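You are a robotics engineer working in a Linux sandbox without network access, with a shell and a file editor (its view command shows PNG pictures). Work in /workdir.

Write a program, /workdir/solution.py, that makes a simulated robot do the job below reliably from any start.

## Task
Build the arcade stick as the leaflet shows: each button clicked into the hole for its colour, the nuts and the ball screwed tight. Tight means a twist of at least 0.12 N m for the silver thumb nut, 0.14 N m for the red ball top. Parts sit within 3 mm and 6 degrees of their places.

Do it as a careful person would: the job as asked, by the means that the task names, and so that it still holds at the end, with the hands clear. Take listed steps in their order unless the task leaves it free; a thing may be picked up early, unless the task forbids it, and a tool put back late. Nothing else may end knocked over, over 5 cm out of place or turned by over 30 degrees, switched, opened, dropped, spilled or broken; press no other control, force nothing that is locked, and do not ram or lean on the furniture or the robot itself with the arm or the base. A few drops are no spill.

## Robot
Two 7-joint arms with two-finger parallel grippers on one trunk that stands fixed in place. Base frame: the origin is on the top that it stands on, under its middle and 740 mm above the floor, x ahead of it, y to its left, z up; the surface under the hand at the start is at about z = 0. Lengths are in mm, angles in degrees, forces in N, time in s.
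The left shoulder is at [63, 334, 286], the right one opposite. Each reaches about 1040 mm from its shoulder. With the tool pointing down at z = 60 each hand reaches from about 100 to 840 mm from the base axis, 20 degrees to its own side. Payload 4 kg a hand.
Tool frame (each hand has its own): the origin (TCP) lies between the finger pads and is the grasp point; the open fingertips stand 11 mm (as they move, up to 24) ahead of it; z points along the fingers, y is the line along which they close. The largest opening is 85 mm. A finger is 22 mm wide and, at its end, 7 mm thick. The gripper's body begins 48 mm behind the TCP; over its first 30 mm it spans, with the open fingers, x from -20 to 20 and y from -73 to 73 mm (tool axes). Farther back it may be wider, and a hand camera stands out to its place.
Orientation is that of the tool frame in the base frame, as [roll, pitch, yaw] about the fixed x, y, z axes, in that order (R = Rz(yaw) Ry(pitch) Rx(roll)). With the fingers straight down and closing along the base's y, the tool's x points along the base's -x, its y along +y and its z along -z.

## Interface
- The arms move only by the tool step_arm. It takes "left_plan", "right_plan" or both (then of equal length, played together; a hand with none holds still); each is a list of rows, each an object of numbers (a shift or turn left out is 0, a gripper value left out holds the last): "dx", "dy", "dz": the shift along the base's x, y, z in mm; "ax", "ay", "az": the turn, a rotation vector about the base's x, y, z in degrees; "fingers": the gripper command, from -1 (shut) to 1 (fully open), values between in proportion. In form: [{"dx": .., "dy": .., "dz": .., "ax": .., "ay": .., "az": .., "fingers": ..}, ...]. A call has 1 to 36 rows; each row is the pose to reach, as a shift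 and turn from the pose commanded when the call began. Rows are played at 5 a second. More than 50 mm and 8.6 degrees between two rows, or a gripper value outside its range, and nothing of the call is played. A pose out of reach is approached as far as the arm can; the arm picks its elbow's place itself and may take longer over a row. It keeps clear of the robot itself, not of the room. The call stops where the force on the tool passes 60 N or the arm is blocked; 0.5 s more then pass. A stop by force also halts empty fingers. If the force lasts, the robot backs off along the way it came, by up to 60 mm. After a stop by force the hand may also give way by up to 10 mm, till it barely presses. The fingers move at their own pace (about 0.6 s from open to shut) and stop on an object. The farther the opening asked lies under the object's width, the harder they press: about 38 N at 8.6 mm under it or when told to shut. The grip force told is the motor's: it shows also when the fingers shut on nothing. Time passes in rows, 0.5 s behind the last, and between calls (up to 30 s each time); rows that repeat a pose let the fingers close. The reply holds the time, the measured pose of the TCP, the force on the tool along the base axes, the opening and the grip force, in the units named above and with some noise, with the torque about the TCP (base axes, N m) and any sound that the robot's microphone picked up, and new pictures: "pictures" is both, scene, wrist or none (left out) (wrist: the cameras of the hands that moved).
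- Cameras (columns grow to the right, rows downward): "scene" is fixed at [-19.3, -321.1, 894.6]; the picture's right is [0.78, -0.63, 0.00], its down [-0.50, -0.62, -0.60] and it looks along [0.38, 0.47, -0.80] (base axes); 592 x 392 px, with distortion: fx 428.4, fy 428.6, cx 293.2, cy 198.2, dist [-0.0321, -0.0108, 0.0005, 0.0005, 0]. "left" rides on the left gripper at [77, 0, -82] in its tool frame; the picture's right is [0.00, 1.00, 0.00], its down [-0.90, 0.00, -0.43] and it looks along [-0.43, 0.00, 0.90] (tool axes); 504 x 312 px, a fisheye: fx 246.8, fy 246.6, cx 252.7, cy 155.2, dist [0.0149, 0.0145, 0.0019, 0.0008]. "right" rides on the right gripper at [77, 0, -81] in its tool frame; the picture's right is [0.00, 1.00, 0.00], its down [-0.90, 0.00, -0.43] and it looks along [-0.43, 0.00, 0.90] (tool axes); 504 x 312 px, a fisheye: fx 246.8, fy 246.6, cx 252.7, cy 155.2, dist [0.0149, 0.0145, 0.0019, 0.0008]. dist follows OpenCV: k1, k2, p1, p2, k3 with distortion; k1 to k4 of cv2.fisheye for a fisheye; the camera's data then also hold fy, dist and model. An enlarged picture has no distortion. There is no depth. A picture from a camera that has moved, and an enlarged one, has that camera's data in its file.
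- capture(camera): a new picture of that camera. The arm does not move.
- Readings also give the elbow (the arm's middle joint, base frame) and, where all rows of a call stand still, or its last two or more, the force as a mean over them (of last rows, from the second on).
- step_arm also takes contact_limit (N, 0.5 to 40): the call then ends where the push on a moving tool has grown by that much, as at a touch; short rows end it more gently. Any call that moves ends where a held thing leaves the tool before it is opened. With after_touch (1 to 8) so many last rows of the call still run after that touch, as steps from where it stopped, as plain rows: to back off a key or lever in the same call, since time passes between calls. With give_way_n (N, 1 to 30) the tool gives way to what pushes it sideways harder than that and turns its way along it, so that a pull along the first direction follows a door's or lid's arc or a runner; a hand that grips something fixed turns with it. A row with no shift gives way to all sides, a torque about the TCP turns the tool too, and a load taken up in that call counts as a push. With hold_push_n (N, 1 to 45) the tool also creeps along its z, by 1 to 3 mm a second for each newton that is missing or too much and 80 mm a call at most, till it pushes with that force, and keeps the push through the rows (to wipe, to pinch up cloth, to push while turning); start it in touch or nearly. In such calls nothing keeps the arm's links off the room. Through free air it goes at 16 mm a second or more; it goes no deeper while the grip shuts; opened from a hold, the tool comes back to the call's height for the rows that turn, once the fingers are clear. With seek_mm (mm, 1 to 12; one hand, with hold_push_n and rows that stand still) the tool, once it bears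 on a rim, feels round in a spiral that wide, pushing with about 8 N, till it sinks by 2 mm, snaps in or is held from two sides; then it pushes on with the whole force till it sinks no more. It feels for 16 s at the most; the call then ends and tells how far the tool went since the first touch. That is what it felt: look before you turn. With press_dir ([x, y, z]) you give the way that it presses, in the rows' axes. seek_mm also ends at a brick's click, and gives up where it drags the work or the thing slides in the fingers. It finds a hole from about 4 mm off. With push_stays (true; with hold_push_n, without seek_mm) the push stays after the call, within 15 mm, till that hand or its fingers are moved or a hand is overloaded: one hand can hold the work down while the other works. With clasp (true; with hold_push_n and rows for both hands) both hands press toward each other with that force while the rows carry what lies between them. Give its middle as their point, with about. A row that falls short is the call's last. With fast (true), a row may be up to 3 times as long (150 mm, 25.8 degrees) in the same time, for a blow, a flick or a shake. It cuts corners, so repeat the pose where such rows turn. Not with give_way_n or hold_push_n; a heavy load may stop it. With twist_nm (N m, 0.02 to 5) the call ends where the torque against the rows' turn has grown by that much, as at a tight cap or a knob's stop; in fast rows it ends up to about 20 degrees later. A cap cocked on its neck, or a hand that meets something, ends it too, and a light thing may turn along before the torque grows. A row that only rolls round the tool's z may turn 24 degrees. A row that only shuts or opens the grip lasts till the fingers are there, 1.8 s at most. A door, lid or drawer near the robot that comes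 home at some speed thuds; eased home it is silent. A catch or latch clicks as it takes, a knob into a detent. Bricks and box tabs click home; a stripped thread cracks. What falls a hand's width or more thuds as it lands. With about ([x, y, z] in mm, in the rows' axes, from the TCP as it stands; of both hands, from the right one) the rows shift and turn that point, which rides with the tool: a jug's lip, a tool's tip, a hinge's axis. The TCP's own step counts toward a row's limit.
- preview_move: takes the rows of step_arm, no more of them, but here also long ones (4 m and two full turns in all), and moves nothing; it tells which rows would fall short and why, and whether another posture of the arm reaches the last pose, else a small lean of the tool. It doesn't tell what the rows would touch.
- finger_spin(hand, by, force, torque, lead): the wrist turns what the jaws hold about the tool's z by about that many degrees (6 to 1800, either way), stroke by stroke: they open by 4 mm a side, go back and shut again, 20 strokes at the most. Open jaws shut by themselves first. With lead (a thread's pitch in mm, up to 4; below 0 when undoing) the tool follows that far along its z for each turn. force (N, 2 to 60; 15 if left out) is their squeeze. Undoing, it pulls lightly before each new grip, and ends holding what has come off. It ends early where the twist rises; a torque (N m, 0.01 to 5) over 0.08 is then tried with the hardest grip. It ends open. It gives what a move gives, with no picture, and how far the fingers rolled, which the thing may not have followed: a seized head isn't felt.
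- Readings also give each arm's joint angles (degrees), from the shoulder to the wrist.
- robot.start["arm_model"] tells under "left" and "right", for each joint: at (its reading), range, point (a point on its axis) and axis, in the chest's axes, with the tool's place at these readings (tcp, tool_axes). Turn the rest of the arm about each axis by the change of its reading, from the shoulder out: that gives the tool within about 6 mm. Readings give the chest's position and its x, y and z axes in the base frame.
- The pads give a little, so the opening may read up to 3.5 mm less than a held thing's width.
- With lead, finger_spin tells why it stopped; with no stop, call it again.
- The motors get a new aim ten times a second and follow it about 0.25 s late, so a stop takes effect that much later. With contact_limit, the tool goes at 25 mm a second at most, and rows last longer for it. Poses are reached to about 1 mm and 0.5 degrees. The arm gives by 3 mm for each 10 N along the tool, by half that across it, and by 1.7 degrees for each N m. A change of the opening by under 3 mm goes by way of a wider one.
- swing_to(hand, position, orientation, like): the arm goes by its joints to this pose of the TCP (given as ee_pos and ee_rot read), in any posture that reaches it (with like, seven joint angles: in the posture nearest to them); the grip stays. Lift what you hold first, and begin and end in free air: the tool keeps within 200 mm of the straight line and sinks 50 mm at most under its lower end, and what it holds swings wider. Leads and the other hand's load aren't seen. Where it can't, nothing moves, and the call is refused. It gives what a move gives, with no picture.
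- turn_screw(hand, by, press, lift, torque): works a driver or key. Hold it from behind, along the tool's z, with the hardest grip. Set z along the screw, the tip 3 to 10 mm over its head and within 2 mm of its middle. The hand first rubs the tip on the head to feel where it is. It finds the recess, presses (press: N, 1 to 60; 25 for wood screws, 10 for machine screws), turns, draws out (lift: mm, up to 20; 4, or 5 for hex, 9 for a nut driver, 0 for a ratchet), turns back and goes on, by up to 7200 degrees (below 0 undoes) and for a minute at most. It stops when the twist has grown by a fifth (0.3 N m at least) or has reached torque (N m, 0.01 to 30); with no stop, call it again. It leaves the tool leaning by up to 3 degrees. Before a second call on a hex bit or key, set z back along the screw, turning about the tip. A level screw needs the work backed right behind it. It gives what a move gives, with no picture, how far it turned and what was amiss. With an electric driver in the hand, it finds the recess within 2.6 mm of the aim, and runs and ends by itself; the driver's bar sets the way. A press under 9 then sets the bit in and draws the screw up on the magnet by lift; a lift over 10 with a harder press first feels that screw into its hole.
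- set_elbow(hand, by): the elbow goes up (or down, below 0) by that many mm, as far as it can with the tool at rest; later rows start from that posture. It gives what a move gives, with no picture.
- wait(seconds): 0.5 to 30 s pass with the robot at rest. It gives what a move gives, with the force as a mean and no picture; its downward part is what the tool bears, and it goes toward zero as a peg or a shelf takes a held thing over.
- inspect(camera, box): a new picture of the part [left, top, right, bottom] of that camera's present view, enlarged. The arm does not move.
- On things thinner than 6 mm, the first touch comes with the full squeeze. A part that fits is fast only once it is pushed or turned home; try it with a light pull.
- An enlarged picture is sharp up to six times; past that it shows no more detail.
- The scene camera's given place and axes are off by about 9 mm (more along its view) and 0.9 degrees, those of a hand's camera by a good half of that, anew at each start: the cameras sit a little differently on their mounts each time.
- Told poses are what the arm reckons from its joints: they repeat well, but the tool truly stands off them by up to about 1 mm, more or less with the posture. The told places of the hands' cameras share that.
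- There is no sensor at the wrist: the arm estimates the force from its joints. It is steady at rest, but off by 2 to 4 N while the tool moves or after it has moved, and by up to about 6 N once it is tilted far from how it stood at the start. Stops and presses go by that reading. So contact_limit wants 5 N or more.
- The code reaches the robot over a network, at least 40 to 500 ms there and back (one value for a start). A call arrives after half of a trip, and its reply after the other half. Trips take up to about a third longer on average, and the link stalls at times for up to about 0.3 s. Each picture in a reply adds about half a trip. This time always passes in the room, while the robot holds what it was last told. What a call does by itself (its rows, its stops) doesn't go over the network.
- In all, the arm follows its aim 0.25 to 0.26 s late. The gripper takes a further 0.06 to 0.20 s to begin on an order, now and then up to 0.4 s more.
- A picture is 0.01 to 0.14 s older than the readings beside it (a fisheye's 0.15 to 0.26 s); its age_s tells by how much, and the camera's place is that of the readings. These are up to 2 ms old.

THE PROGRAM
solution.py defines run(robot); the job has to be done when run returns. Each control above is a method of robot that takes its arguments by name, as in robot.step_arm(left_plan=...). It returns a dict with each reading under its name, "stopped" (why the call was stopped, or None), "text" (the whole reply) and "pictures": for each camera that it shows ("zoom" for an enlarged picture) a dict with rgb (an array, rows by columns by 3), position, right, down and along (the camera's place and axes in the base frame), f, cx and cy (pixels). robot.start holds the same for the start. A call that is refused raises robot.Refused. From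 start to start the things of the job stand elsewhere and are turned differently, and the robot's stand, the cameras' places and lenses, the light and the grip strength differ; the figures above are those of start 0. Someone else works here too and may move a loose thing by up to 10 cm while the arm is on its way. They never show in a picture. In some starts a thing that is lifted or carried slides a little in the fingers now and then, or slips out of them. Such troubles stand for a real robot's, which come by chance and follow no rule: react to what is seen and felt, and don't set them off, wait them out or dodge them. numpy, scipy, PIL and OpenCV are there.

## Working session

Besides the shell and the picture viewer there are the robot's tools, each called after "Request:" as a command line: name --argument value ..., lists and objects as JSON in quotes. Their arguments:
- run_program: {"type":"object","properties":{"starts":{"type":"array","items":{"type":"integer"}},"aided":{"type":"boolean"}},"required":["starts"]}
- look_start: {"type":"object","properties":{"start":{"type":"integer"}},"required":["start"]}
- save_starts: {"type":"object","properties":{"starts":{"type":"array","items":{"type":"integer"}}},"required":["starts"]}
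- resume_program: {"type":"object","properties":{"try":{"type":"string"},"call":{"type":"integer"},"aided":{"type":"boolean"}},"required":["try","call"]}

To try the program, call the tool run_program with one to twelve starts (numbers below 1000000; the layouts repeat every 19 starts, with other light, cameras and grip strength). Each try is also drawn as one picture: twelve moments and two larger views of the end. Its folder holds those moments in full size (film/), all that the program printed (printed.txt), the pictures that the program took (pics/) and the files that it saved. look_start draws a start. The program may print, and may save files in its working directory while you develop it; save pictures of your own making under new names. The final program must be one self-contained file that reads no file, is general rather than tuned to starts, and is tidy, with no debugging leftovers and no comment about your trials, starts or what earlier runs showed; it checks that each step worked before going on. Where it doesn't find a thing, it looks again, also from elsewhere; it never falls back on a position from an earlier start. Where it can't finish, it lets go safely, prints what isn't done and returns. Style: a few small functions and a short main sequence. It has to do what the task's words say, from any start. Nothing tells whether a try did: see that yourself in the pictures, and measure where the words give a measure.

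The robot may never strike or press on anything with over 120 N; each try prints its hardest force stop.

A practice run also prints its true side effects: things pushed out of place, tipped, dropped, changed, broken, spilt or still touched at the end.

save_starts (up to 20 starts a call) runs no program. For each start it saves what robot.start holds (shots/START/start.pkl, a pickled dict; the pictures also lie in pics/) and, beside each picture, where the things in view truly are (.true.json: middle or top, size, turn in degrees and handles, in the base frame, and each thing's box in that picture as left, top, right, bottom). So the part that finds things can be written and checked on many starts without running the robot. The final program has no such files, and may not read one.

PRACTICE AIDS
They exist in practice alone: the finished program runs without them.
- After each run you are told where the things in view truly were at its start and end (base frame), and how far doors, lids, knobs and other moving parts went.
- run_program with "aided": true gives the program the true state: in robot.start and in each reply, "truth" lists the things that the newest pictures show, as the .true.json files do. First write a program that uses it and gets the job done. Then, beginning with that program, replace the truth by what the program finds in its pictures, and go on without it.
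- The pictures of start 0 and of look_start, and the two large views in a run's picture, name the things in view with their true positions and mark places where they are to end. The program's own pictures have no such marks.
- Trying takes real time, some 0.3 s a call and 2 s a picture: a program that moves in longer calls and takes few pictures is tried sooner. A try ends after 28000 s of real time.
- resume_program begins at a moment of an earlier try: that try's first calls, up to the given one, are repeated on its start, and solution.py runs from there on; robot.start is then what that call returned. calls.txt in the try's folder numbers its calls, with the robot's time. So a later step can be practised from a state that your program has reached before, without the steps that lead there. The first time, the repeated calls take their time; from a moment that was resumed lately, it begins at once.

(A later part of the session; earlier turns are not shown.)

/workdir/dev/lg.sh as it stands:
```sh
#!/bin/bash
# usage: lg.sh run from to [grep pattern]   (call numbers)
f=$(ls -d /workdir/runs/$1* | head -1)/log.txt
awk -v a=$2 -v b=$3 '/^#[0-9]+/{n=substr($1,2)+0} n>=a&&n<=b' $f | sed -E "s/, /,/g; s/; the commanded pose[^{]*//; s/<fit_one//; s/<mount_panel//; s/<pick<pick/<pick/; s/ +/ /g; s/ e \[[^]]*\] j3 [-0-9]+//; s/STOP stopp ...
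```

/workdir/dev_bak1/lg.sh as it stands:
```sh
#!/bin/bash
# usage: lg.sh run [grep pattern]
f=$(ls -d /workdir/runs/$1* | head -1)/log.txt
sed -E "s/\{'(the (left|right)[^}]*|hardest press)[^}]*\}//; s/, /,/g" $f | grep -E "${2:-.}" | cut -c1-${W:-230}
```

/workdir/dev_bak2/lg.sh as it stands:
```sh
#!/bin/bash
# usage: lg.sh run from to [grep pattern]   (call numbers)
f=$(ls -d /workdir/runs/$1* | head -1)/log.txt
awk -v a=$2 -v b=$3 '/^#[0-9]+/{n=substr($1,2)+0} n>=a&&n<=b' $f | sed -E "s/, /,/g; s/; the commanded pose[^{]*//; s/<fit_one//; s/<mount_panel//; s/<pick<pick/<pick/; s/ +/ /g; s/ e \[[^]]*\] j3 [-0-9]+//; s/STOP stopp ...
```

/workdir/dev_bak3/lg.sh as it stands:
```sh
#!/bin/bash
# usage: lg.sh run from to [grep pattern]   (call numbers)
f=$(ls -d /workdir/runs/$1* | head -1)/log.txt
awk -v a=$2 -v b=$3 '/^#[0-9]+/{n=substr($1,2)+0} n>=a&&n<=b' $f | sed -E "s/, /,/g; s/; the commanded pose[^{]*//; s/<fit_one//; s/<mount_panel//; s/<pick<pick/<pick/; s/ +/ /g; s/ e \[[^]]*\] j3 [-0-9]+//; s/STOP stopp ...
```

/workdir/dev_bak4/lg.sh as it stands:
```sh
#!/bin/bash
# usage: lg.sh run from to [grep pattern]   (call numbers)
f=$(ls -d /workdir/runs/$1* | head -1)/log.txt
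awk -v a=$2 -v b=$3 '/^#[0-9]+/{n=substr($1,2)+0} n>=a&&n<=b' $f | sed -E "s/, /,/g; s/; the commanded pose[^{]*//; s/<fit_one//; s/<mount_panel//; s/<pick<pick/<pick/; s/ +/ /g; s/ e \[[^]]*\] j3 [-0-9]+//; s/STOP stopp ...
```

```bash
cd /workdir; for r in 57 66 71; do echo "--- $r"; W=150 dev/lg.sh 024_start$r 80 999 "DROP|STRAYS|find_lie|pick_fallen lean|SETBACK|LOST|REGAIN|^ pick_fallen|release<put_down" | sed -E 's/<recover<_regain//; s/find_lie stand_up<recover//; s/grip<release<put_down/PUT/; s/ F \[.*//' | cut -c1-130; done
```

```text
--- 57
!! SETBACK confirm<pick the thumb nut is not where it was
== LOST the thumb nut is not where it was
== DROP thumb nut [419. 137. 0.] 32
 search_near find_lie<stand_up [368. 105.5 ] s0.75
 align find_lie<stand_up [367.84 106.4 0. 33.2 ] q0.52 d[-0.16 0.9 33.2 ]
 search_near find_lie<stand_up [367.34 105.9 0. 33.2 ] s0.65
 search_near find_lie<stand_up [366. 109.5 0. 108. ] s0.60
 align find_lie<stand_up [365.92 109.05 0. 93.56] q0.41 d[ -0.41 0.21 -14.44]
 search_near find_lie<stand_up [366.42 109.05 0. 93.56] s0.52
 search_near find_lie<stand_up [382. 95.5 0. -12. ] s0.63
 align find_lie<stand_up [381.39 95.18 0. -7.26] q0.32 d[-0.53 -0.44 4.74]
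 search_near find_lie<stand_up [381.89 94.68 0. -7.26] s0.50
 search_near find_lie<stand_up [368. 105.5 ] s0.64
 align find_lie<stand_up [366.73 105.93 0. 5.72] q0.83 d[-1.27 0.43 5.72]
 search_near find_lie<stand_up [366.73 105.93 0. 5.72] s0.71
  thumb nut s0.83 tilt 180 at [366.73 105.93 6.5 ] hd 5
!! SETBACK descend<pick_fallen<stand_up the left hand met something on its way down
 search_near find_lie<stand_up [367.5 106. ] s0.79
 align find_lie<stand_up [368. 106.19 0. 28.34] q0.52 d[ 0.5 0.19 28.34]
 search_near find_lie<stand_up [367.5 105.69 0. 28.34] s0.68
 search_near find_lie<stand_up [369.5 106. 0. 36. ] s0.59
 align find_lie<stand_up [368.06 106.46 0. 52.5 ] q0.42 d[-0.89 1.22 16.5 ]
 search_near find_lie<stand_up [368.56 106.96 0. 52.5 ] s0.38
 search_near find_lie<stand_up [381.5 90. 0. -12. ] s0.64
 align find_lie<stand_up [381.18 89.93 0. -10.12] q0.35 d[-0.3 -0.14 1.88]
 search_near find_lie<stand_up [381.68 90.43 0. -10.12] s0.48
 search_near find_lie<stand_up [367.5 106. ] s0.64
 align find_lie<stand_up [366.78 105.62 0. 2.68] q0.80 d[-0.72 -0.38 2.68]
 search_near find_lie<stand_up [366.78 105.62 0. 2.68] s0.69
  thumb nut s0.81 tilt 180 at [366.78 105.62 6.5 ] hd 2
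!! SETBACK descend<pick_fallen<stand_up the left hand met something on its way down
 search_near find_lie<stand_up [367.5 105.5 ] s0.84
 align find_lie<stand_up [367.42 106.08 0. -10.64] q0.53 d[ -0.08 0.58 -10.64]
 search_near find_lie<stand_up [366.92 105.58 0. -10.64] s0.72
 search_near find_lie<stand_up [365.5 109.5 0. 108. ] s0.63
 align find_lie<stand_up [365.99 108.79 0. 93.93] q0.52 d[ -0.83 -0.25 -14.07]
 search_near find_lie<stand_up [365.99 109.29 0. 93.93] s0.57
 search_near find_lie<stand_up [381.5 95.5 0. -12. ] s0.63
 align find_lie<stand_up [381.03 94.81 0. -10.74] q0.38 d[-0.31 -0.77 1.26]
 search_near find_lie<stand_up [381.03 95.31 0. -10.74] s0.47
 search_near find_lie<stand_up [367.5 105.5 ] s0.65
 align find_lie<stand_up [366.42 105.6 0. 10.98] q0.86 d[-1.08 0.1 10.98]
 search_near find_lie<stand_up [366.42 105.6 0. 10.98] s0.71
  thumb nut s0.83 tilt 180 at [366.42 105.6 6.5 ] hd 10
!! SETBACK descend<pick_fallen<stand_up the left hand met something on its way down
== LOST the left hand met something on its way down
== DROP thumb nut [438.5 65. 0. ] 48
 search_near find_lie<stand_up [450.5 95. ] s0.87
 align find_lie<stand_up [451.6 95.26 0. 9.9 ] q0.68 d[1.1 0.26 9.9 ]
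 search_near find_lie<stand_up [451.6 94.76 0. 9.9 ] s0.90
 search_near find_lie<stand_up [454.5 97. 0. 24. ] s0.68
 align find_lie<stand_up [454.69 97.15 0. 37.84] q0.38 d[ 0.23 0.06 13.84]
 search_near find_lie<stand_up [454.69 97.65 0. 37.84] s0.66
 search_near find_lie<stand_up [452.5 97. 0. 48. ] s0.46
 align find_lie<stand_up [452.61 96.92 0. 52.98] q0.26 d[ 0.01 -0.14 4.98]
 search_near find_lie<stand_up [452.61 96.92 0. 52.98] s0.39
 search_near find_lie<stand_up [450.5 95. ] s0.60
 align find_lie<stand_up [451.99 94.96 0. 6.06] q0.39 d[ 1.49 -0.04 6.06]
 search_near find_lie<stand_up [451.99 95.46 0. 6.06] s0.48
  thumb nut s1.04 tilt 0 at [451.6 95.26 6.5 ] hd 9
== REGAINED 30.69999999999999
== DROP black button [413. 192.5 0. ] 54
 search_near find_lie<stand_up [461. 149.5 ] s0.50
 align find_lie<stand_up [461.22 150.55 0. 26.45] q0.38 d[ 0.22 1.05 26.45]
 search_near find_lie<stand_up [461.22 150.05 0. 26.45] s0.43
 search_near find_lie<stand_up [459. 149.5 0. 24. ] s0.41
 align find_lie<stand_up [459.73 149.5 0. 28.03] q0.30 d[ 0.67 -0.3 4.03]
 search_near find_lie<stand_up [459.73 149. 0. 28.03] s0.36
 search_near find_lie<stand_up [457. 147.5 ] s0.52
 align find_lie<stand_up [457.34 147.05 0. -1.6 ] q0.35 d[ 0.34 -0.45 -1.6 ]
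 search_near find_lie<stand_up [456.84 147.05 0. -1.6 ] s0.46
  black button s0.68 tilt 180 at [457.34 147.05 16. ] hd -1
 search_near find_lie<strays [459. 152.5 ] s0.57
 align find_lie<strays [459.25 153.13 0. 12.09] q0.40 d[ 0.25 0.63 12.09]
 search_near find_lie<strays [458.75 153.13 0. 12.09] s0.51
 search_near find_lie<strays [465. 146.5 0. 84. ] s0.37
 align find_lie<strays [464.52 146.96 0. 84.53] q0.41 d[0.4 0.52 0.53]
 search_near find_lie<strays [464.52 146.96 0. 84.53] s0.36
 search_near find_lie<strays [461. 150.5 ] s0.69
 align find_lie<strays [459.92 151.61 0. 7.11] q0.50 d[-1.08 1.11 7.11]
 search_near find_lie<strays [459.92 152.11 0. 7.11] s0.62
 search_near find_lie<strays [340. -24.5 ] s0.52
 align find_lie<strays [339.86 -24.43 0. 2.12] q0.47 d[-0.14 0.07 2.12]
 search_near find_lie<strays [339.86 -23.93 0. 2.12] s0.52
 search_near find_lie<strays [340. -32.5 0. 60. ] s0.43
 align find_lie<strays [340.43 -31.9 0. 59.43] q0.45 d[ 0.73 -0.07 -0.57]
 search_near find_lie<strays [340.43 -32.4 0. 59.43] s0.37
 search_near find_lie<strays [338. -28.5 ] s0.39
 align find_lie<strays [337.82 -28.36 0. -1.41] q0.36 d[-0.18 0.14 -1.41]
 search_near find_lie<strays [337.82 -28.36 0. -1.41] s0.38
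 search_near find_lie<strays [372. 111.5 ] s0.42
 align find_lie<strays [372.51 111.29 0. -26.06] q0.35 d[ 0.51 -0.21 -26.06]
 search_near find_lie<strays [372.01 110.79 0. -26.06] s0.36
 search_near find_lie<strays [374. 107.5 0. 180. ] s0.43
 align find_lie<strays [374.61 108.63 0. 179.9 ] q0.37 d[-0.61 -1.13 -0.1 ]
 search_near find_lie<strays [374.11 108.13 0. 179.9 ] s0.34
 search_near find_lie<strays [368. 111.5 ] s0.42
 align find_lie<strays [368.54 112.23 0. -13.78] q0.37 d[ 0.54 0.73 -13.78]
 search_near find_lie<strays [369.04 111.73 0. -13.78] s0.36
 search_near find_lie<strays [360. -2. 0. 0.] s0.28
 align find_lie<strays [360.04 -1.7 0. 15.32] q0.25 d[ 0.04 0.3 15.32]
 search_near find_lie<strays [360.04 -1.2 0. 15.32] s0.27
 search_near find_lie<strays [356. -8. 0. 156.] s0.40
 align find_lie<strays [355.75 -7.2 0. 151.97] q0.31 d[ 0.55 -0.63 -4.03]
 search_near find_lie<strays [356.25 -7.2 0. 151.97] s0.33
 search_near find_lie<strays [360. 0.] s0.32
 align find_lie<strays [359.35 -1.15 0. -11.85] q0.25 d[ -0.65 -1.15 -11.85]
 search_near find_lie<strays [359.85 -1.65 0. -11.85] s0.27
 search_near find_lie<strays [410.5 5.5 ] s0.39
 align find_lie<strays [410.28 5.32 0. -0.1 ] q0.42 d[-0.22 -0.18 -0.1 ]
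 search_near find_lie<strays [410.78 4.82 0. -0.1 ] s0.43
 search_near find_lie<strays [422.5 23.5 0. 144. ] s0.32
 align find_lie<strays [422.45 23.95 0. 141.98] q0.31 d[ 0.31 -0.34 -2.02]
 search_near find_lie<strays [421.95 23.45 0. 141.98] s0.24
 search_near find_lie<strays [412.5 5.5 ] s0.33
 align find_lie<strays [412.11 3.94 0. 1.99] q0.37 d[-0.39 -1.56 1.99]
 search_near find_lie<strays [412.11 3.44 0. 1.99] s0.37
 search_near find_lie<strays [464.5 2. ] s0.28
 align find_lie<strays [464.76 1.91 0. -23.41] q0.23 d[ 0.26 -0.09 -23.41]
 search_near find_lie<strays [464.26 1.91 0. -23.41] s0.22
 search_near find_lie<strays [464.5 -18. 0. 180. ] s0.49
 align find_lie<strays [463.76 -17.23 0. 170.76] q0.28 d[ 0.74 -0.77 -9.24]
 search_near find_lie<strays [463.26 -16.73 0. 170.76] s0.35
 search_near find_lie<strays [466.5 -4. ] s0.33
 align find_lie<strays [467. -2.88 0. -15.59] q0.32 d[ 0.5 1.12 -15.59]
 search_near find_lie<strays [467. -3.38 0. -15.59] s0.29
 search_near find_lie<strays [284.5 -36.5 ] s0.39
 align find_lie<strays [283.99 -34.49 0. -26.69] q0.64 d[ -0.51 2.01 -26.69]
 search_near find_lie<strays [283.49 -34.99 0. -26.69] s0.54
 search_near find_lie<strays [296.5 -18.5 0. 132. ] s0.31
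 align find_lie<strays [296.38 -18.19 0. 132.66] q0.22 d[ 0.31 -0.12 0.66]
 search_near find_lie<strays [296.88 -18.69 0. 132.66] s0.28
 search_near find_lie<strays [286.5 -28.5 ] s0.36
 align find_lie<strays [286.36 -28.66 0. -0.3 ] q0.45 d[-0.14 -0.16 -0.3 ]
 search_near find_lie<strays [285.86 -28.16 0. -0.3 ] s0.34
 search_near find_lie<strays [369.5 -87.5 ] s0.42
 align find_lie<strays [369.35 -88.01 0. -2.62] q0.41 d[-0.15 -0.51 -2.62]
 search_near find_lie<strays [368.85 -88.51 0. -2.62] s0.40
 search_near find_lie<strays [385.5 -85.5 0. -84. ] s0.35
 align find_lie<strays [382.12 -85.89 0. -0. -0. -94.79] q0.44 d[ 0.04 -3.41 -10.79]
 search_near find_lie<strays [382.12 -85.39 0. -94.79] s0.25
 search_near find_lie<strays [371.5 -85.5 ] s0.36
 align find_lie<strays [371.34 -83.48 0. 17.84] q0.27 d[-0.16 2.02 17.84]
 search_near find_lie<strays [371.84 -83.98 0. 17.84] s0.28
 search_near find_lie<strays [112.5 204. ] s0.58
 align find_lie<strays [112.42 204.91 0. -31.84] q0.79 d[ -0.08 0.91 -31.84]
 search_near find_lie<strays [111.92 204.41 0. -31.84] s0.61
 search_near find_lie<strays [108.5 206. ] s0.41
 align find_lie<strays [107.95 205.71 0. -0. ] q0.51 d[-0.55 -0.29 -0. ]
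 search_near find_lie<strays [107.95 205.71 0. -0. ] s0.42
 search_near find_lie<strays [104.5 206. ] s0.35
 align find_lie<strays [103.45 205.66 0. 0.13] q0.36 d[-1.05 -0.34 0.13]
 search_near find_lie<strays [103.95 205.16 0. 0.13] s0.38
 search_near find_lie<strays [467.5 125.5 ] s0.36
 align find_lie<strays [465.66 125.34 0. -1.99] q0.68 d[-1.84 -0.16 -1.99]
 search_near find_lie<strays [465.66 124.84 0. -1.99] s0.65
 search_near find_lie<strays [487.5 143.5 0. 180. ] s0.43
 align find_lie<strays [487.34 143.76 0. 179.55] q0.37 d[ 0.16 -0.26 -0.45]
 search_near find_lie<strays [487.34 143.76 0. 179.55] s0.41
 search_near find_lie<strays [467.5 125.5 ] s0.34
 align find_lie<strays [467.6 125.46 0. -0.07] q0.45 d[ 0.1 -0.04 -0.07]
 search_near find_lie<strays [467.1 125.46 0. -0.07] s0.35
 search_near find_lie<strays [339.5 16.5 ] s0.24
 align find_lie<strays [341.51 15.68 0. 10.65] q0.18 d[ 2.01 -0.82 10.65]
 search_near find_lie<strays [341.01 16.18 0. 10.65] s0.16
 search_near find_lie<strays [335.5 2.5 0. 120. ] s0.34
 align find_lie<strays [335.14 1.82 0. 117.64] q0.18 d[-0.41 0.65 -2.36]
 search_near find_lie<strays [335.64 2.32 0. 117.64] s0.28
 search_near find_lie<strays [339.5 18.5 ] s0.19
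 align find_lie<strays [341.47 20.37 0. 22.49] q0.17 d[ 1.97 1.87 22.49]
 search_near find_lie<strays [340.97 19.87 0. 22.49] s0.15
 search_near find_lie<strays [459.5 -57. ] s0.39
 align find_lie<strays [460.14 -54.37 0. -63.72] q0.26 d[ 0.64 2.63 -63.72]
 search_near find_lie<strays [460.64 -54.87 0. -63.72] s0.30
 search_near find_lie<strays [467.5 -71. 0. 72. ] s0.37
 align find_lie<strays [469.13 -70.81 0. 77.86] q0.24 d[ 0.68 -1.5 5.86]
 search_near find_lie<strays [468.63 -71.31 0. 77.86] s0.30
 search_near find_lie<strays [461.5 -61. ] s0.40
 align find_lie<strays [461.8 -62.89 0. -1.95] q0.23 d[ 0.3 -1.89 -1.95]
 search_near find_lie<strays [461.3 -63.39 0. -1.95] s0.37
 search_near find_lie<strays [532.5 178. ] s0.17
 align find_lie<strays [532.55 178.49 0. -7.18] q0.30 d[ 0.05 0.49 -7.18]
 search_near find_lie<strays [532.55 178.99 0. -7.18] s0.14
 search_near find_lie<strays [526.5 156. 0. 168. ] s0.40
 align find_lie<strays [525.77 155.31 0. 168.06] q0.50 d[0.57 0.82 0.06]
 search_near find_lie<strays [525.77 154.81 0. 168.06] s0.35
 search_near find_lie<strays [542.5 176. ] s0.16
 align find_lie<strays [542.76 175.73 0. 2.7 ] q0.26 d[ 0.26 -0.27 2.7 ]
 search_near find_lie<strays [542.76 175.73 0. 2.7 ] s0.15
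 search_near find_lie<strays [363.5 7. ] s0.27
 align find_lie<strays [362.56 6.35 0. 1.91] q0.31 d[-0.94 -0.65 1.91]
 search_near find_lie<strays [362.56 6.35 0. 1.91] s0.23
 search_near find_lie<strays [391.5 19. 0. 144. ] s0.23
 align find_lie<strays [392.05 17.04 0. 146.27] q0.19 d[-1.59 1.26 2.27]
 search_near find_lie<strays [392.05 17.54 0. 146.27] s0.20
 search_near find_lie<strays [363.5 9. ] s0.23
 align find_lie<strays [363.69 10.1 0. 9.64] q0.18 d[0.19 1.1 9.64]
 search_near find_lie<strays [364.19 10.6 0. 9.64] s0.19
 search_near find_lie<strays [377.5 276.5 ] s0.16
 align find_lie<strays [377.93 276.26 0. 0.04] q0.23 d[ 0.43 -0.24 0.04]
 search_near find_lie<strays [377.43 276.26 0. 0.04] s0.16
 search_near find_lie<strays [371.5 266.5 0. 12. ] s0.26
 align find_lie<strays [371.39 265.36 0. 11.15] q0.31 d[-0.35 -1.09 -0.85]
 search_near find_lie<strays [371.39 264.86 0. 11.15] s0.20
 search_near find_lie<strays [377.5 280.5 ] s0.21
 align find_lie<strays [377.49 280.4 0. -0. ] q0.23 d[-0.01 -0.1 -0. ]
 search_near find_lie<strays [377.99 280.9 0. -0. ] s0.19
 search_near find_lie<strays [148. 214.5 ] s0.36
 align find_lie<strays [148.32 213.82 0. 0.63] q0.31 d[ 0.32 -0.68 0.63]
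 search_near find_lie<strays [148.32 213.32 0. 0.63] s0.32
 search_near find_lie<strays [122. 230.5 0. 132. ] s0.35
 align find_lie<strays [120.77 227.44 0. 143.16] q0.14 d[-1.45 2.97 11.16]
 search_near find_lie<strays [121.27 227.94 0. 143.16] s0.20
 search_near find_lie<strays [120. 204.5 ] s0.33
 align find_lie<strays [119.7 204.39 0. -42.28] q0.49 d[ -0.3 -0.11 -42.28]
 search_near find_lie<strays [119.2 203.89 0. -42.28] s0.32
 search_near find_lie<strays [327. 280.5 ] s0.06
 align find_lie<strays [327.12 280.36 0. -6.89] q0.31 d[ 0.12 -0.14 -6.89]
 search_near find_lie<strays [326.62 279.86 0. -6.89] s0.05
 search_near find_lie<strays [337. 280.5 0. -96. ] s0.36
 align find_lie<strays [336.25 279.97 0. -0. -0. -97.16] q0.25 d[ 0.61 -0.69 -1.16]
 search_near find_lie<strays [336.75 279.97 0. -97.16] s0.26
 search_near find_lie<strays [341. 280.5 ] s0.11
 align find_lie<strays [340.88 280.32 0. -10.53] q0.32 d[ -0.12 -0.18 -10.53]
 search_near find_lie<strays [340.38 280.32 0. -10.53] s0.08
 search_near find_lie<strays [302. -51.5 ] s0.16
 align find_lie<strays [300.76 -48.92 0. 39.42] q0.23 d[-1.24 2.58 39.42]
 search_near find_lie<strays [301.26 -49.42 0. 39.42] s0.06
 search_near find_lie<strays [310. -33.5 0. -60. ] s0.31
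 align find_lie<strays [309.86 -34.3 0. -59.85] q0.26 d[ 0.63 -0.53 0.15]
 search_near find_lie<strays [310.36 -34.3 0. -59.85] s0.26
 search_near find_lie<strays [306. -47.5 ] s0.22
 align find_lie<strays [305.49 -47.17 0. 10.99] q0.19 d[-0.51 0.33 10.99]
 search_near find_lie<strays [305.49 -47.67 0. 10.99] s0.18
 STRAYS black button [[460.0,152.0]]
 search_near find_lie<stand_up [457.92 147.61 ] s0.62
 align find_lie<stand_up [457.45 147.41 0. -7.6 ] q0.47 d[-0.47 -0.21 -7.6 ]
 search_near find_lie<stand_up [457.45 147.41 0. -7.6 ] s0.57
 search_near find_lie<stand_up [459.92 153.61 0. -12. ] s0.31
 align find_lie<stand_up [459.85 153.24 0. -12.7 ] q0.28 d[ 0.01 -0.38 -0.7 ]
 search_near find_lie<stand_up [459.85 152.74 0. -12.7 ] s0.25
 search_near find_lie<stand_up [457.92 147.61 ] s0.70
 align find_lie<stand_up [457.75 146.83 0. 0.01] q0.54 d[-0.17 -0.78 0.01]
< truncated lines 245-3995 >
...r find_lie<strays [ 430.72 -126.44 0. 28.75] s0.31
 search_near find_lie<strays [ 353.5 -256. ] s0.41
 align find_lie<strays [ 353.71 -255.55 0. -0.23] q0.24 d[ 0.21 0.45 -0.23]
 search_near find_lie<strays [ 353.21 -256.05 0. -0.23] s0.35
 search_near find_lie<strays [ 349.5 -272. ] s0.35
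 align find_lie<strays [ 350.2 -272.78 0. 2.26] q0.24 d[ 0.7 -0.78 2.26]
 search_near find_lie<strays [ 350.2 -272.28 0. 2.26] s0.32
 search_near find_lie<strays [ 353.5 -256. ] s0.36
 align find_lie<strays [ 353. -255.6 0. 7.04] q0.22 d[-0.5 0.4 7.04]
 search_near find_lie<strays [ 353. -255.1 0. 7.04] s0.30
 search_near find_lie<strays [ 418.5 -257.5 ] s0.20
 align find_lie<strays [ 417.63 -258.04 0. -7.36] q0.16 d[-0.87 -0.54 -7.36]
 search_near find_lie<strays [ 418.13 -258.54 0. -7.36] s0.17
 search_near find_lie<strays [ 410.5 -273.5 0. -12. ] s0.38
 align find_lie<strays [ 410.2 -275.18 0. -6.94] q0.18 d[ 0.05 -1.7 5.06]
 search_near find_lie<strays [ 410.2 -274.68 0. -6.94] s0.32
 search_near find_lie<strays [ 414.5 -257.5 ] s0.24
 align find_lie<strays [ 414.68 -256.45 0. 10.97] q0.13 d[ 0.18 1.05 10.97]
 search_near find_lie<strays [ 414.68 -256.95 0. 10.97] s0.19
 search_near find_lie<strays [ 268.5 -259.5 ] s0.18
 align find_lie<strays [ 269.79 -258.84 0. 1.38] q0.30 d[1.29 0.66 1.38]
 search_near find_lie<strays [ 269.29 -259.34 0. 1.38] s0.15
 search_near find_lie<strays [ 256.5 -273.5 0. -12. ] s0.36
 align find_lie<strays [ 256.7 -273.88 0. -13.27] q0.43 d[ 0.27 -0.33 -1.27]
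 search_near find_lie<strays [ 256.2 -273.88 0. -13.27] s0.35
 search_near find_lie<strays [ 248.5 -241.5 ] s0.16
 align find_lie<strays [ 247.48 -241.46 0. 8.19] q0.29 d[-1.02 0.04 8.19]
 search_near find_lie<strays [ 246.98 -241.96 0. 8.19] s0.15
 search_near find_lie<strays [ 365. -212. 0. 0.] s0.30
 align find_lie<strays [ 365. -212.76 0. 0.03] q0.21 d[-0. -0.76 0.03]
 search_near find_lie<strays [ 364.5 -213.26 0. 0.03] s0.27
 search_near find_lie<strays [ 353. -212. 0. 96.] s0.37
 align find_lie<strays [ 353.77 -211.76 0. 95.42] q0.24 d[ 0.16 -0.79 -0.58]
 search_near find_lie<strays [ 353.27 -211.76 0. 95.42] s0.31
 search_near find_lie<strays [ 363. -210. 0. 0.] s0.35
 align find_lie<strays [ 363.14 -210.16 0. -23.59] q0.23 d[ 0.14 -0.16 -23.59]
 search_near find_lie<strays [ 362.64 -210.16 0. -23.59] s0.30
 search_near find_lie<strays [ 302. -294.5 ] s0.42
 align find_lie<strays [ 302.74 -293.62 0. 0.17] q0.31 d[0.74 0.88 0.17]
 search_near find_lie<strays [ 302.74 -293.62 0. 0.17] s0.34
 search_near find_lie<strays [ 296. -298.5 0. 12. ] s0.44
 align find_lie<strays [ 295.8 -298.4 0. 10.88] q0.21 d[-0.18 0.14 -1.12]
 search_near find_lie<strays [ 295.3 -298.4 0. 10.88] s0.36
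 search_near find_lie<strays [ 296. -292.5 ] s0.34
 align find_lie<strays [ 295.79 -294.37 0. -0.66] q0.30 d[-0.21 -1.87 -0.66]
 search_near find_lie<strays [ 296.29 -294.87 0. -0.66] s0.31
 search_near find_lie<strays [464. -24.5 ] s0.20
 align find_lie<strays [464.6 -25.51 0. -5.3 ] q0.15 d[ 0.6 -1.01 -5.3 ]
 search_near find_lie<strays [464.1 -25.01 0. -5.3 ] s0.16
 search_near find_lie<strays [474. -34.5 0. 168. ] s0.33
 align find_lie<strays [473.86 -35.6 0. 166.32] q0.21 d[-0.09 1.1 -1.68]
 search_near find_lie<strays [473.86 -35.1 0. 166.32] s0.23
 search_near find_lie<strays [462. -24.5 ] s0.20
 align find_lie<strays [462.28 -25.43 0. -26.25] q0.19 d[ 0.28 -0.93 -26.25]
 search_near find_lie<strays [462.78 -24.93 0. -26.25] s0.19
 search_near find_lie<strays [ 355. -252.5 ] s0.33
 align find_lie<strays [ 353.93 -253.4 0. 0.31] q0.26 d[-1.07 -0.9 0.31]
 search_near find_lie<strays [ 354.43 -253.9 0. 0.31] s0.30
 search_near find_lie<strays [ 363. -220.5 ] s0.32
 align find_lie<strays [ 362.43 -220.1 0. 1.36] q0.26 d[-0.57 0.4 1.36]
 search_near find_lie<strays [ 361.93 -220.1 0. 1.36] s0.32
 search_near find_lie<strays [ 355. -252.5 ] s0.33
 align find_lie<strays [ 354.73 -253.03 0. -16.07] q0.24 d[ -0.27 -0.53 -16.07]
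 search_near find_lie<strays [ 354.23 -253.53 0. -16.07] s0.29
 search_near find_lie<strays [ 288. -232.5 ] s0.30
 align find_lie<strays [ 287.78 -231.82 0. 0.37] q0.26 d[-0.22 0.68 0.37]
 search_near find_lie<strays [ 288.28 -231.32 0. 0.37] s0.22
 search_near find_lie<strays [ 274. -228.5 0. 84. ] s0.42
 align find_lie<strays [ 273.5 -228.15 0. 79.15] q0.30 d[ 0.3 0.53 -4.85]
 search_near find_lie<strays [ 273. -228.15 0. 79.15] s0.34
 search_near find_lie<strays [ 286. -232.5 ] s0.29
 align find_lie<strays [ 285.67 -231.69 0. -0.33] q0.26 d[-0.33 0.81 -0.33]
 search_near find_lie<strays [ 285.17 -232.19 0. -0.33] s0.22
 search_near find_lie<strays [ 308. -253. 0. 0.] s0.33
 align find_lie<strays [ 308.9 -254.27 0. -0.74] q0.23 d[ 0.9 -1.27 -0.74]
 search_near find_lie<strays [ 308.9 -254.77 0. -0.74] s0.24
 search_near find_lie<strays [ 304. -229. 0. 96.] s0.33
 align find_lie<strays [ 304.3 -228.82 0. 94.09] q0.26 d[ 0.15 -0.32 -1.91]
 search_near find_lie<strays [ 304.3 -229.32 0. 94.09] s0.32
 search_near find_lie<strays [ 306. -255. 0. 0.] s0.29
 align find_lie<strays [ 306.85 -255.59 0. 16.63] q0.27 d[ 0.85 -0.59 16.63]
 search_near find_lie<strays [ 306.35 -255.59 0. 16.63] s0.25
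 search_near find_lie<strays [ 469. -261. 0. 0.] s0.32
 align find_lie<strays [ 469.57 -260.65 0. -9.88] q0.17 d[ 0.57 0.35 -9.88]
 search_near find_lie<strays [ 469.07 -261.15 0. -9.88] s0.25
 search_near find_lie<strays [ 471. -263. 0. 84.] s0.18
 align find_lie<strays [ 472.17 -264.24 0. 80.95] q0.13 d[-1.11 -1.3 -3.05]
 search_near find_lie<strays [ 471.67 -263.74 0. 80.95] s0.13
 search_near find_lie<strays [ 465. -261. 0. 0.] s0.30
 align find_lie<strays [ 465.85 -260.94 0. 16.44] q0.09 d[ 0.85 0.06 16.44]
 search_near find_lie<strays [ 465.35 -260.44 0. 16.44] s0.23
 search_near find_lie<strays [ 324. -179.5 ] s0.25
 align find_lie<strays [ 324.53 -178.87 0. -0.06] q0.12 d[ 0.53 0.63 -0.06]
 search_near find_lie<strays [ 324.03 -179.37 0. -0.06] s0.17
 search_near find_lie<strays [ 306. -195.5 0. 96. ] s0.38
 align find_lie<strays [ 306.63 -194.74 0. 91.37] q0.18 d[ 0.7 -0.7 -4.63]
 search_near find_lie<strays [ 306.13 -195.24 0. 91.37] s0.37
 search_near find_lie<strays [ 320. -181.5 ] s0.22
 align find_lie<strays [ 321.34 -181.44 0. -6.16] q0.12 d[ 1.34 0.06 -6.16]
 search_near find_lie<strays [ 320.84 -181.94 0. -6.16] s0.16
 search_near find_lie<strays [ 470. -216.5 ] s0.28
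 align find_lie<strays [ 469.42 -216.36 0. -16.22] q0.21 d[ -0.58 0.14 -16.22]
 search_near find_lie<strays [ 469.92 -216.86 0. -16.22] s0.24
 search_near find_lie<strays [ 472. -220.5 0. 84. ] s0.20
 align find_lie<strays [ 471.63 -220.6 0. 79.44] q0.13 d[-0.14 0.36 -4.56]
 search_near find_lie<strays [ 471.63 -220.1 0. 79.44] s0.15
 search_near find_lie<strays [ 464. -216.5 ] s0.30
 align find_lie<strays [ 463.71 -217.9 0. 16.52] q0.15 d[-0.29 -1.4 16.52]
 search_near find_lie<strays [ 464.21 -217.4 0. 16.52] s0.24
 STRAYS green button []
!! SETBACK still missed
!! SETBACK still missed
!! SETBACK still missed
== LOST still missed
== DROP sleeve [ 497. -193. 0.] 96
 search_near find_lie<stand_up [ 418.5 -212.5 ] s0.28
 align find_lie<stand_up [ 419.37 -213.67 0. 6.34] q0.12 d[ 0.87 -1.17 6.34]
 search_near find_lie<stand_up [ 419.87 -213.17 0. 6.34] s0.16
 search_near find_lie<stand_up [ 410.5 -220.5 0. -144. ] s0.41
 align find_lie<stand_up [ 411.58 -221.71 0. -0. -0. -137.62] q0.11 d[-0.16 1.61 6.38]
 search_near find_lie<stand_up [ 411.58 -221.21 0. -137.62] s0.22
  sleeve s0.28 tilt 90 at [ 411.58 -221.71 6.97] hd -137
 search_near find_lie<strays [ 465.5 -316. ] s0.26
 align find_lie<strays [ 465.3 -316.32 0. -0.01] q0.12 d[-0.2 -0.32 -0.01]
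 search_near find_lie<strays [ 465.3 -316.82 0. -0.01] s0.25
 search_near find_lie<strays [ 477.5 -314. ] s0.38
 align find_lie<strays [ 478.2 -313.29 0. 6.31] q0.36 d[0.7 0.71 6.31]
 search_near find_lie<strays [ 477.7 -312.79 0. 6.31] s0.35
 search_near find_lie<strays [ 421. -333.5 ] s0.47
 align find_lie<strays [ 421.04 -332.88 0. 0.02] q0.12 d[0.04 0.62 0.02]
 search_near find_lie<strays [ 420.54 -333.38 0. 0.02] s0.41
 search_near find_lie<strays [ 411. -303.5 0. -12. ] s0.40
 align find_lie<strays [ 410.6 -302.92 0. -8.84] q0.14 d[-0.51 0.48 3.16]
 search_near find_lie<strays [ 411.1 -302.92 0. -8.84] s0.34
 search_near find_lie<strays [ 416.5 -217. ] s0.34
 align find_lie<strays [ 416.46 -216.25 0. -13.88] q0.24 d[ -0.04 0.75 -13.88]
 search_near find_lie<strays [ 416.46 -216.25 0. -13.88] s0.29
 search_near find_lie<strays [ 398.5 -221. 0. 180. ] s0.35
 align find_lie<strays [ 398.75 -221.42 0. 179.89] q0.26 d[-0.25 0.42 -0.11]
 search_near find_lie<strays [ 398.75 -221.92 0. 179.89] s0.31
 search_near find_lie<strays [ 417. -259.5 ] s0.20
 align find_lie<strays [ 416.42 -258.68 0. -24.69] q0.25 d[ -0.58 0.82 -24.69]
 search_near find_lie<strays [ 416.42 -258.68 0. -24.69] s0.18
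 search_near find_lie<strays [ 415. -269.5 0. -12. ] s0.38
 align find_lie<strays [ 414.79 -268.84 0. -9.76] q0.19 d[-0.35 0.6 2.24]
 search_near find_lie<strays [ 415.29 -269.34 0. -9.76] s0.34
 search_near find_lie<strays [ 461.5 -259.5 ] s0.27
 align find_lie<strays [ 462.28 -257.6 0. -12.45] q0.26 d[ 0.78 1.9 -12.45]
 search_near find_lie<strays [ 462.28 -258.1 0. -12.45] s0.20
 search_near find_lie<strays [ 449.5 -265.5 0. 168. ] s0.39
 align find_lie<strays [ 449.74 -264.95 0. 168.96] q0.28 d[-0.12 -0.59 0.96]
 search_near find_lie<strays [ 450.24 -264.95 0. 168.96] s0.36
 search_near find_lie<strays [ 462. -217.5 ] s0.33
 align find_lie<strays [ 462.31 -216.63 0. -33.68] q0.19 d[ 0.31 0.87 -33.68]
 search_near find_lie<strays [ 462.31 -217.13 0. -33.68] s0.28
 search_near find_lie<strays [ 450. -217.5 0. -12. ] s0.44
 align find_lie<strays [ 449.88 -217.91 0. -11.77] q0.24 d[-0.03 -0.42 0.23]
 search_near find_lie<strays [ 449.38 -217.91 0. -11.77] s0.36
 search_near find_lie<strays [432. -51. 0. 0.] s0.59
 align find_lie<strays [432.51 -52.02 0. -0.03] q0.34 d[ 0.51 -1.02 -0.03]
 search_near find_lie<strays [432.51 -51.52 0. -0.03] s0.52
 search_near find_lie<strays [440. -49. 0. 132.] s0.36
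 align find_lie<strays [440.41 -49.27 0. 128.34] q0.28 d[-0.48 -0.13 -3.66]
 search_near find_lie<strays [440.91 -48.77 0. 128.34] s0.31
 search_near find_lie<strays [ 361. -212. 0. 0.] s0.30
 align find_lie<strays [ 360.85 -211.37 0. 23.29] q0.27 d[-0.15 0.63 23.29]
 search_near find_lie<strays [ 360.35 -211.87 0. 23.29] s0.26
 search_near find_lie<strays [ 361. -222. 0. -84.] s0.55
 align find_lie<strays [ 361.5 -221.93 0. -86.31] q0.36 d[-0.01 0.5 -2.31]
 search_near find_lie<strays [ 361. -222.43 0. -86.31] s0.51
 search_near find_lie<strays [ 413.5 -305. ] s0.25
 align find_lie<strays [ 413.78 -304.96 0. -16.85] q0.23 d[ 0.28 0.04 -16.85]
 search_near find_lie<strays [ 413.78 -304.96 0. -16.85] s0.19
 search_near find_lie<strays [ 411.5 -303. 0. -12. ] s0.43
 align find_lie<strays [ 412.08 -302.16 0. -9.63] q0.09 d[0.39 0.94 2.37]
 search_near find_lie<strays [ 412.08 -302.66 0. -9.63] s0.35
 search_near find_lie<strays [ 466. -366.5 ] s0.32
 align find_lie<strays [ 465.93 -364.27 0. -1.09] q0.27 d[-0.07 2.23 -1.09]
 search_near find_lie<strays [ 465.43 -364.77 0. -1.09] s0.25
 search_near find_lie<strays [ 460. -358.5 0. -156. ] s0.37
 align find_lie<strays [ 458.27 -357.64 0. -0. -0. -158.82] q0.29 d[ 1.23 -1.49 -2.82]
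 search_near find_lie<strays [ 458.77 -357.64 0. -158.82] s0.29
 search_near find_lie<strays [528. -70.5 ] s0.49
 align find_lie<strays [527.72 -70. 0. -17.12] q0.35 d[ -0.28 0.5 -17.12]
 search_near find_lie<strays [528.22 -69.5 0. -17.12] s0.43
 search_near find_lie<strays [530. -60.5 ] s0.36
 align find_lie<strays [528.53 -61.03 0. 0.64] q0.39 d[-1.47 -0.53 0.64]
 search_near find_lie<strays [529.03 -60.53 0. 0.64] s0.30
 search_near find_lie<strays [529.5 -53. ] s0.39
 align find_lie<strays [529.08 -52.63 0. -23.8 ] q0.37 d[ -0.42 0.37 -23.8 ]
 search_near find_lie<strays [529.58 -52.63 0. -23.8 ] s0.35
 search_near find_lie<strays [529.5 -27. 0. -48. ] s0.35
 align find_lie<strays [529.46 -26.65 0. -42.8 ] q0.36 d[-0.29 0.21 5.2 ]
 search_near find_lie<strays [529.46 -26.65 0. -42.8 ] s0.21
 search_near find_lie<strays [ 413.5 -126. ] s0.36
 align find_lie<strays [ 413.14 -124.76 0. -20.76] q0.28 d[ -0.36 1.24 -20.76]
 search_near find_lie<strays [ 413.14 -125.26 0. -20.76] s0.33
 search_near find_lie<strays [ 427.5 -122. 0. -12. ] s0.49
 align find_lie<strays [ 427.33 -121.38 0. -9.66] q0.18 d[-0.3 0.57 2.34]
 search_near find_lie<strays [ 426.83 -121.38 0. -9.66] s0.31
 search_near find_lie<strays [546. -29. 0. 0.] s0.30
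 align find_lie<strays [547.42 -28.27 0. 50.96] q0.28 d[ 1.42 0.73 50.96]
 search_near find_lie<strays [546.92 -28.27 0. 50.96] s0.23
 search_near find_lie<strays [556. -23. 0. -36.] s0.43
 align find_lie<strays [556.25 -22.98 0. -25.09] q0.39 d[ 0.19 0.17 10.91]
 search_near find_lie<strays [556.75 -22.48 0. -25.09] s0.37
 search_near find_lie<strays [639.5 -47.5 ] s0.26
 align find_lie<strays [639.21 -48.57 0. 5.25] q0.27 d[-0.29 -1.07 5.25]
 search_near find_lie<strays [638.71 -48.57 0. 5.25] s0.23
 search_near find_lie<strays [651.5 -31.5 0. -60. ] s0.51
 align find_lie<strays [650.74 -32.35 0. -69.62] q0.37 d[ 0.36 -1.08 -9.62]
 search_near find_lie<strays [650.74 -31.85 0. -69.62] s0.30
 search_near find_lie<strays [525. -22.5 ] s0.36
 align find_lie<strays [523.41 -21.8 0. -1.85] q0.41 d[-1.59 0.7 -1.85]
 search_near find_lie<strays [523.91 -22.3 0. -1.85] s0.36
 search_near find_lie<strays [547. -20.5 0. -24. ] s0.45
 align find_lie<strays [547.63 -19.96 0. -24.65] q0.43 d[ 0.36 0.75 -0.65]
 search_near find_lie<strays [547.63 -19.46 0. -24.65] s0.44
 search_near find_lie<strays [543. -44. 0. 0.] s0.20
 align find_lie<strays [541.18 -44.36 0. -14.99] q0.27 d[ -1.82 -0.36 -14.99]
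 search_near find_lie<strays [541.68 -43.86 0. -14.99] s0.16
 search_near find_lie<strays [535. -42. 0. 0.] s0.35
 align find_lie<strays [533.81 -41.86 0. 2.45] q0.29 d[-1.19 0.14 2.45]
 search_near find_lie<strays [533.81 -41.36 0. 2.45] s0.33
 search_near find_lie<strays [434.5 -51. ] s0.47
 align find_lie<strays [432.86 -52.12 0. -0.04] q0.36 d[-1.64 -1.12 -0.04]
 search_near find_lie<strays [432.36 -51.62 0. -0.04] s0.52
 search_near find_lie<strays [460.5 -25. 0. 168. ] s0.41
 align find_lie<strays [459.32 -24.29 0. 174.82] q0.27 d[ 1.31 -0.45 6.82]
 search_near find_lie<strays [459.82 -23.79 0. 174.82] s0.27
 STRAYS sleeve [[433.0,-52.0]]
 search_near find_lie<stand_up [434.51 -48.02 ] s0.53
 align find_lie<stand_up [435.73 -49.65 0. 14.63] q0.33 d[ 1.22 -1.63 14.63]
 search_near find_lie<stand_up [435.23 -49.15 0. 14.63] s0.42
 search_near find_lie<stand_up [ 438.51 -38.02 0. -168. ] s0.42
 align find_lie<stand_up [ 438.74 -37.25 0. -0. -0. -171.89] q0.17 d[-0.39 -0.71 -3.89]
 search_near find_lie<stand_up [ 438.24 -36.75 0. -171.89] s0.32
  sleeve s0.54 tilt 0 at [435.73 -49.65 21. ] hd 14
!! SETBACK still missed
!! SETBACK still missed
!! SETBACK still missed
== LOST still missed
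```

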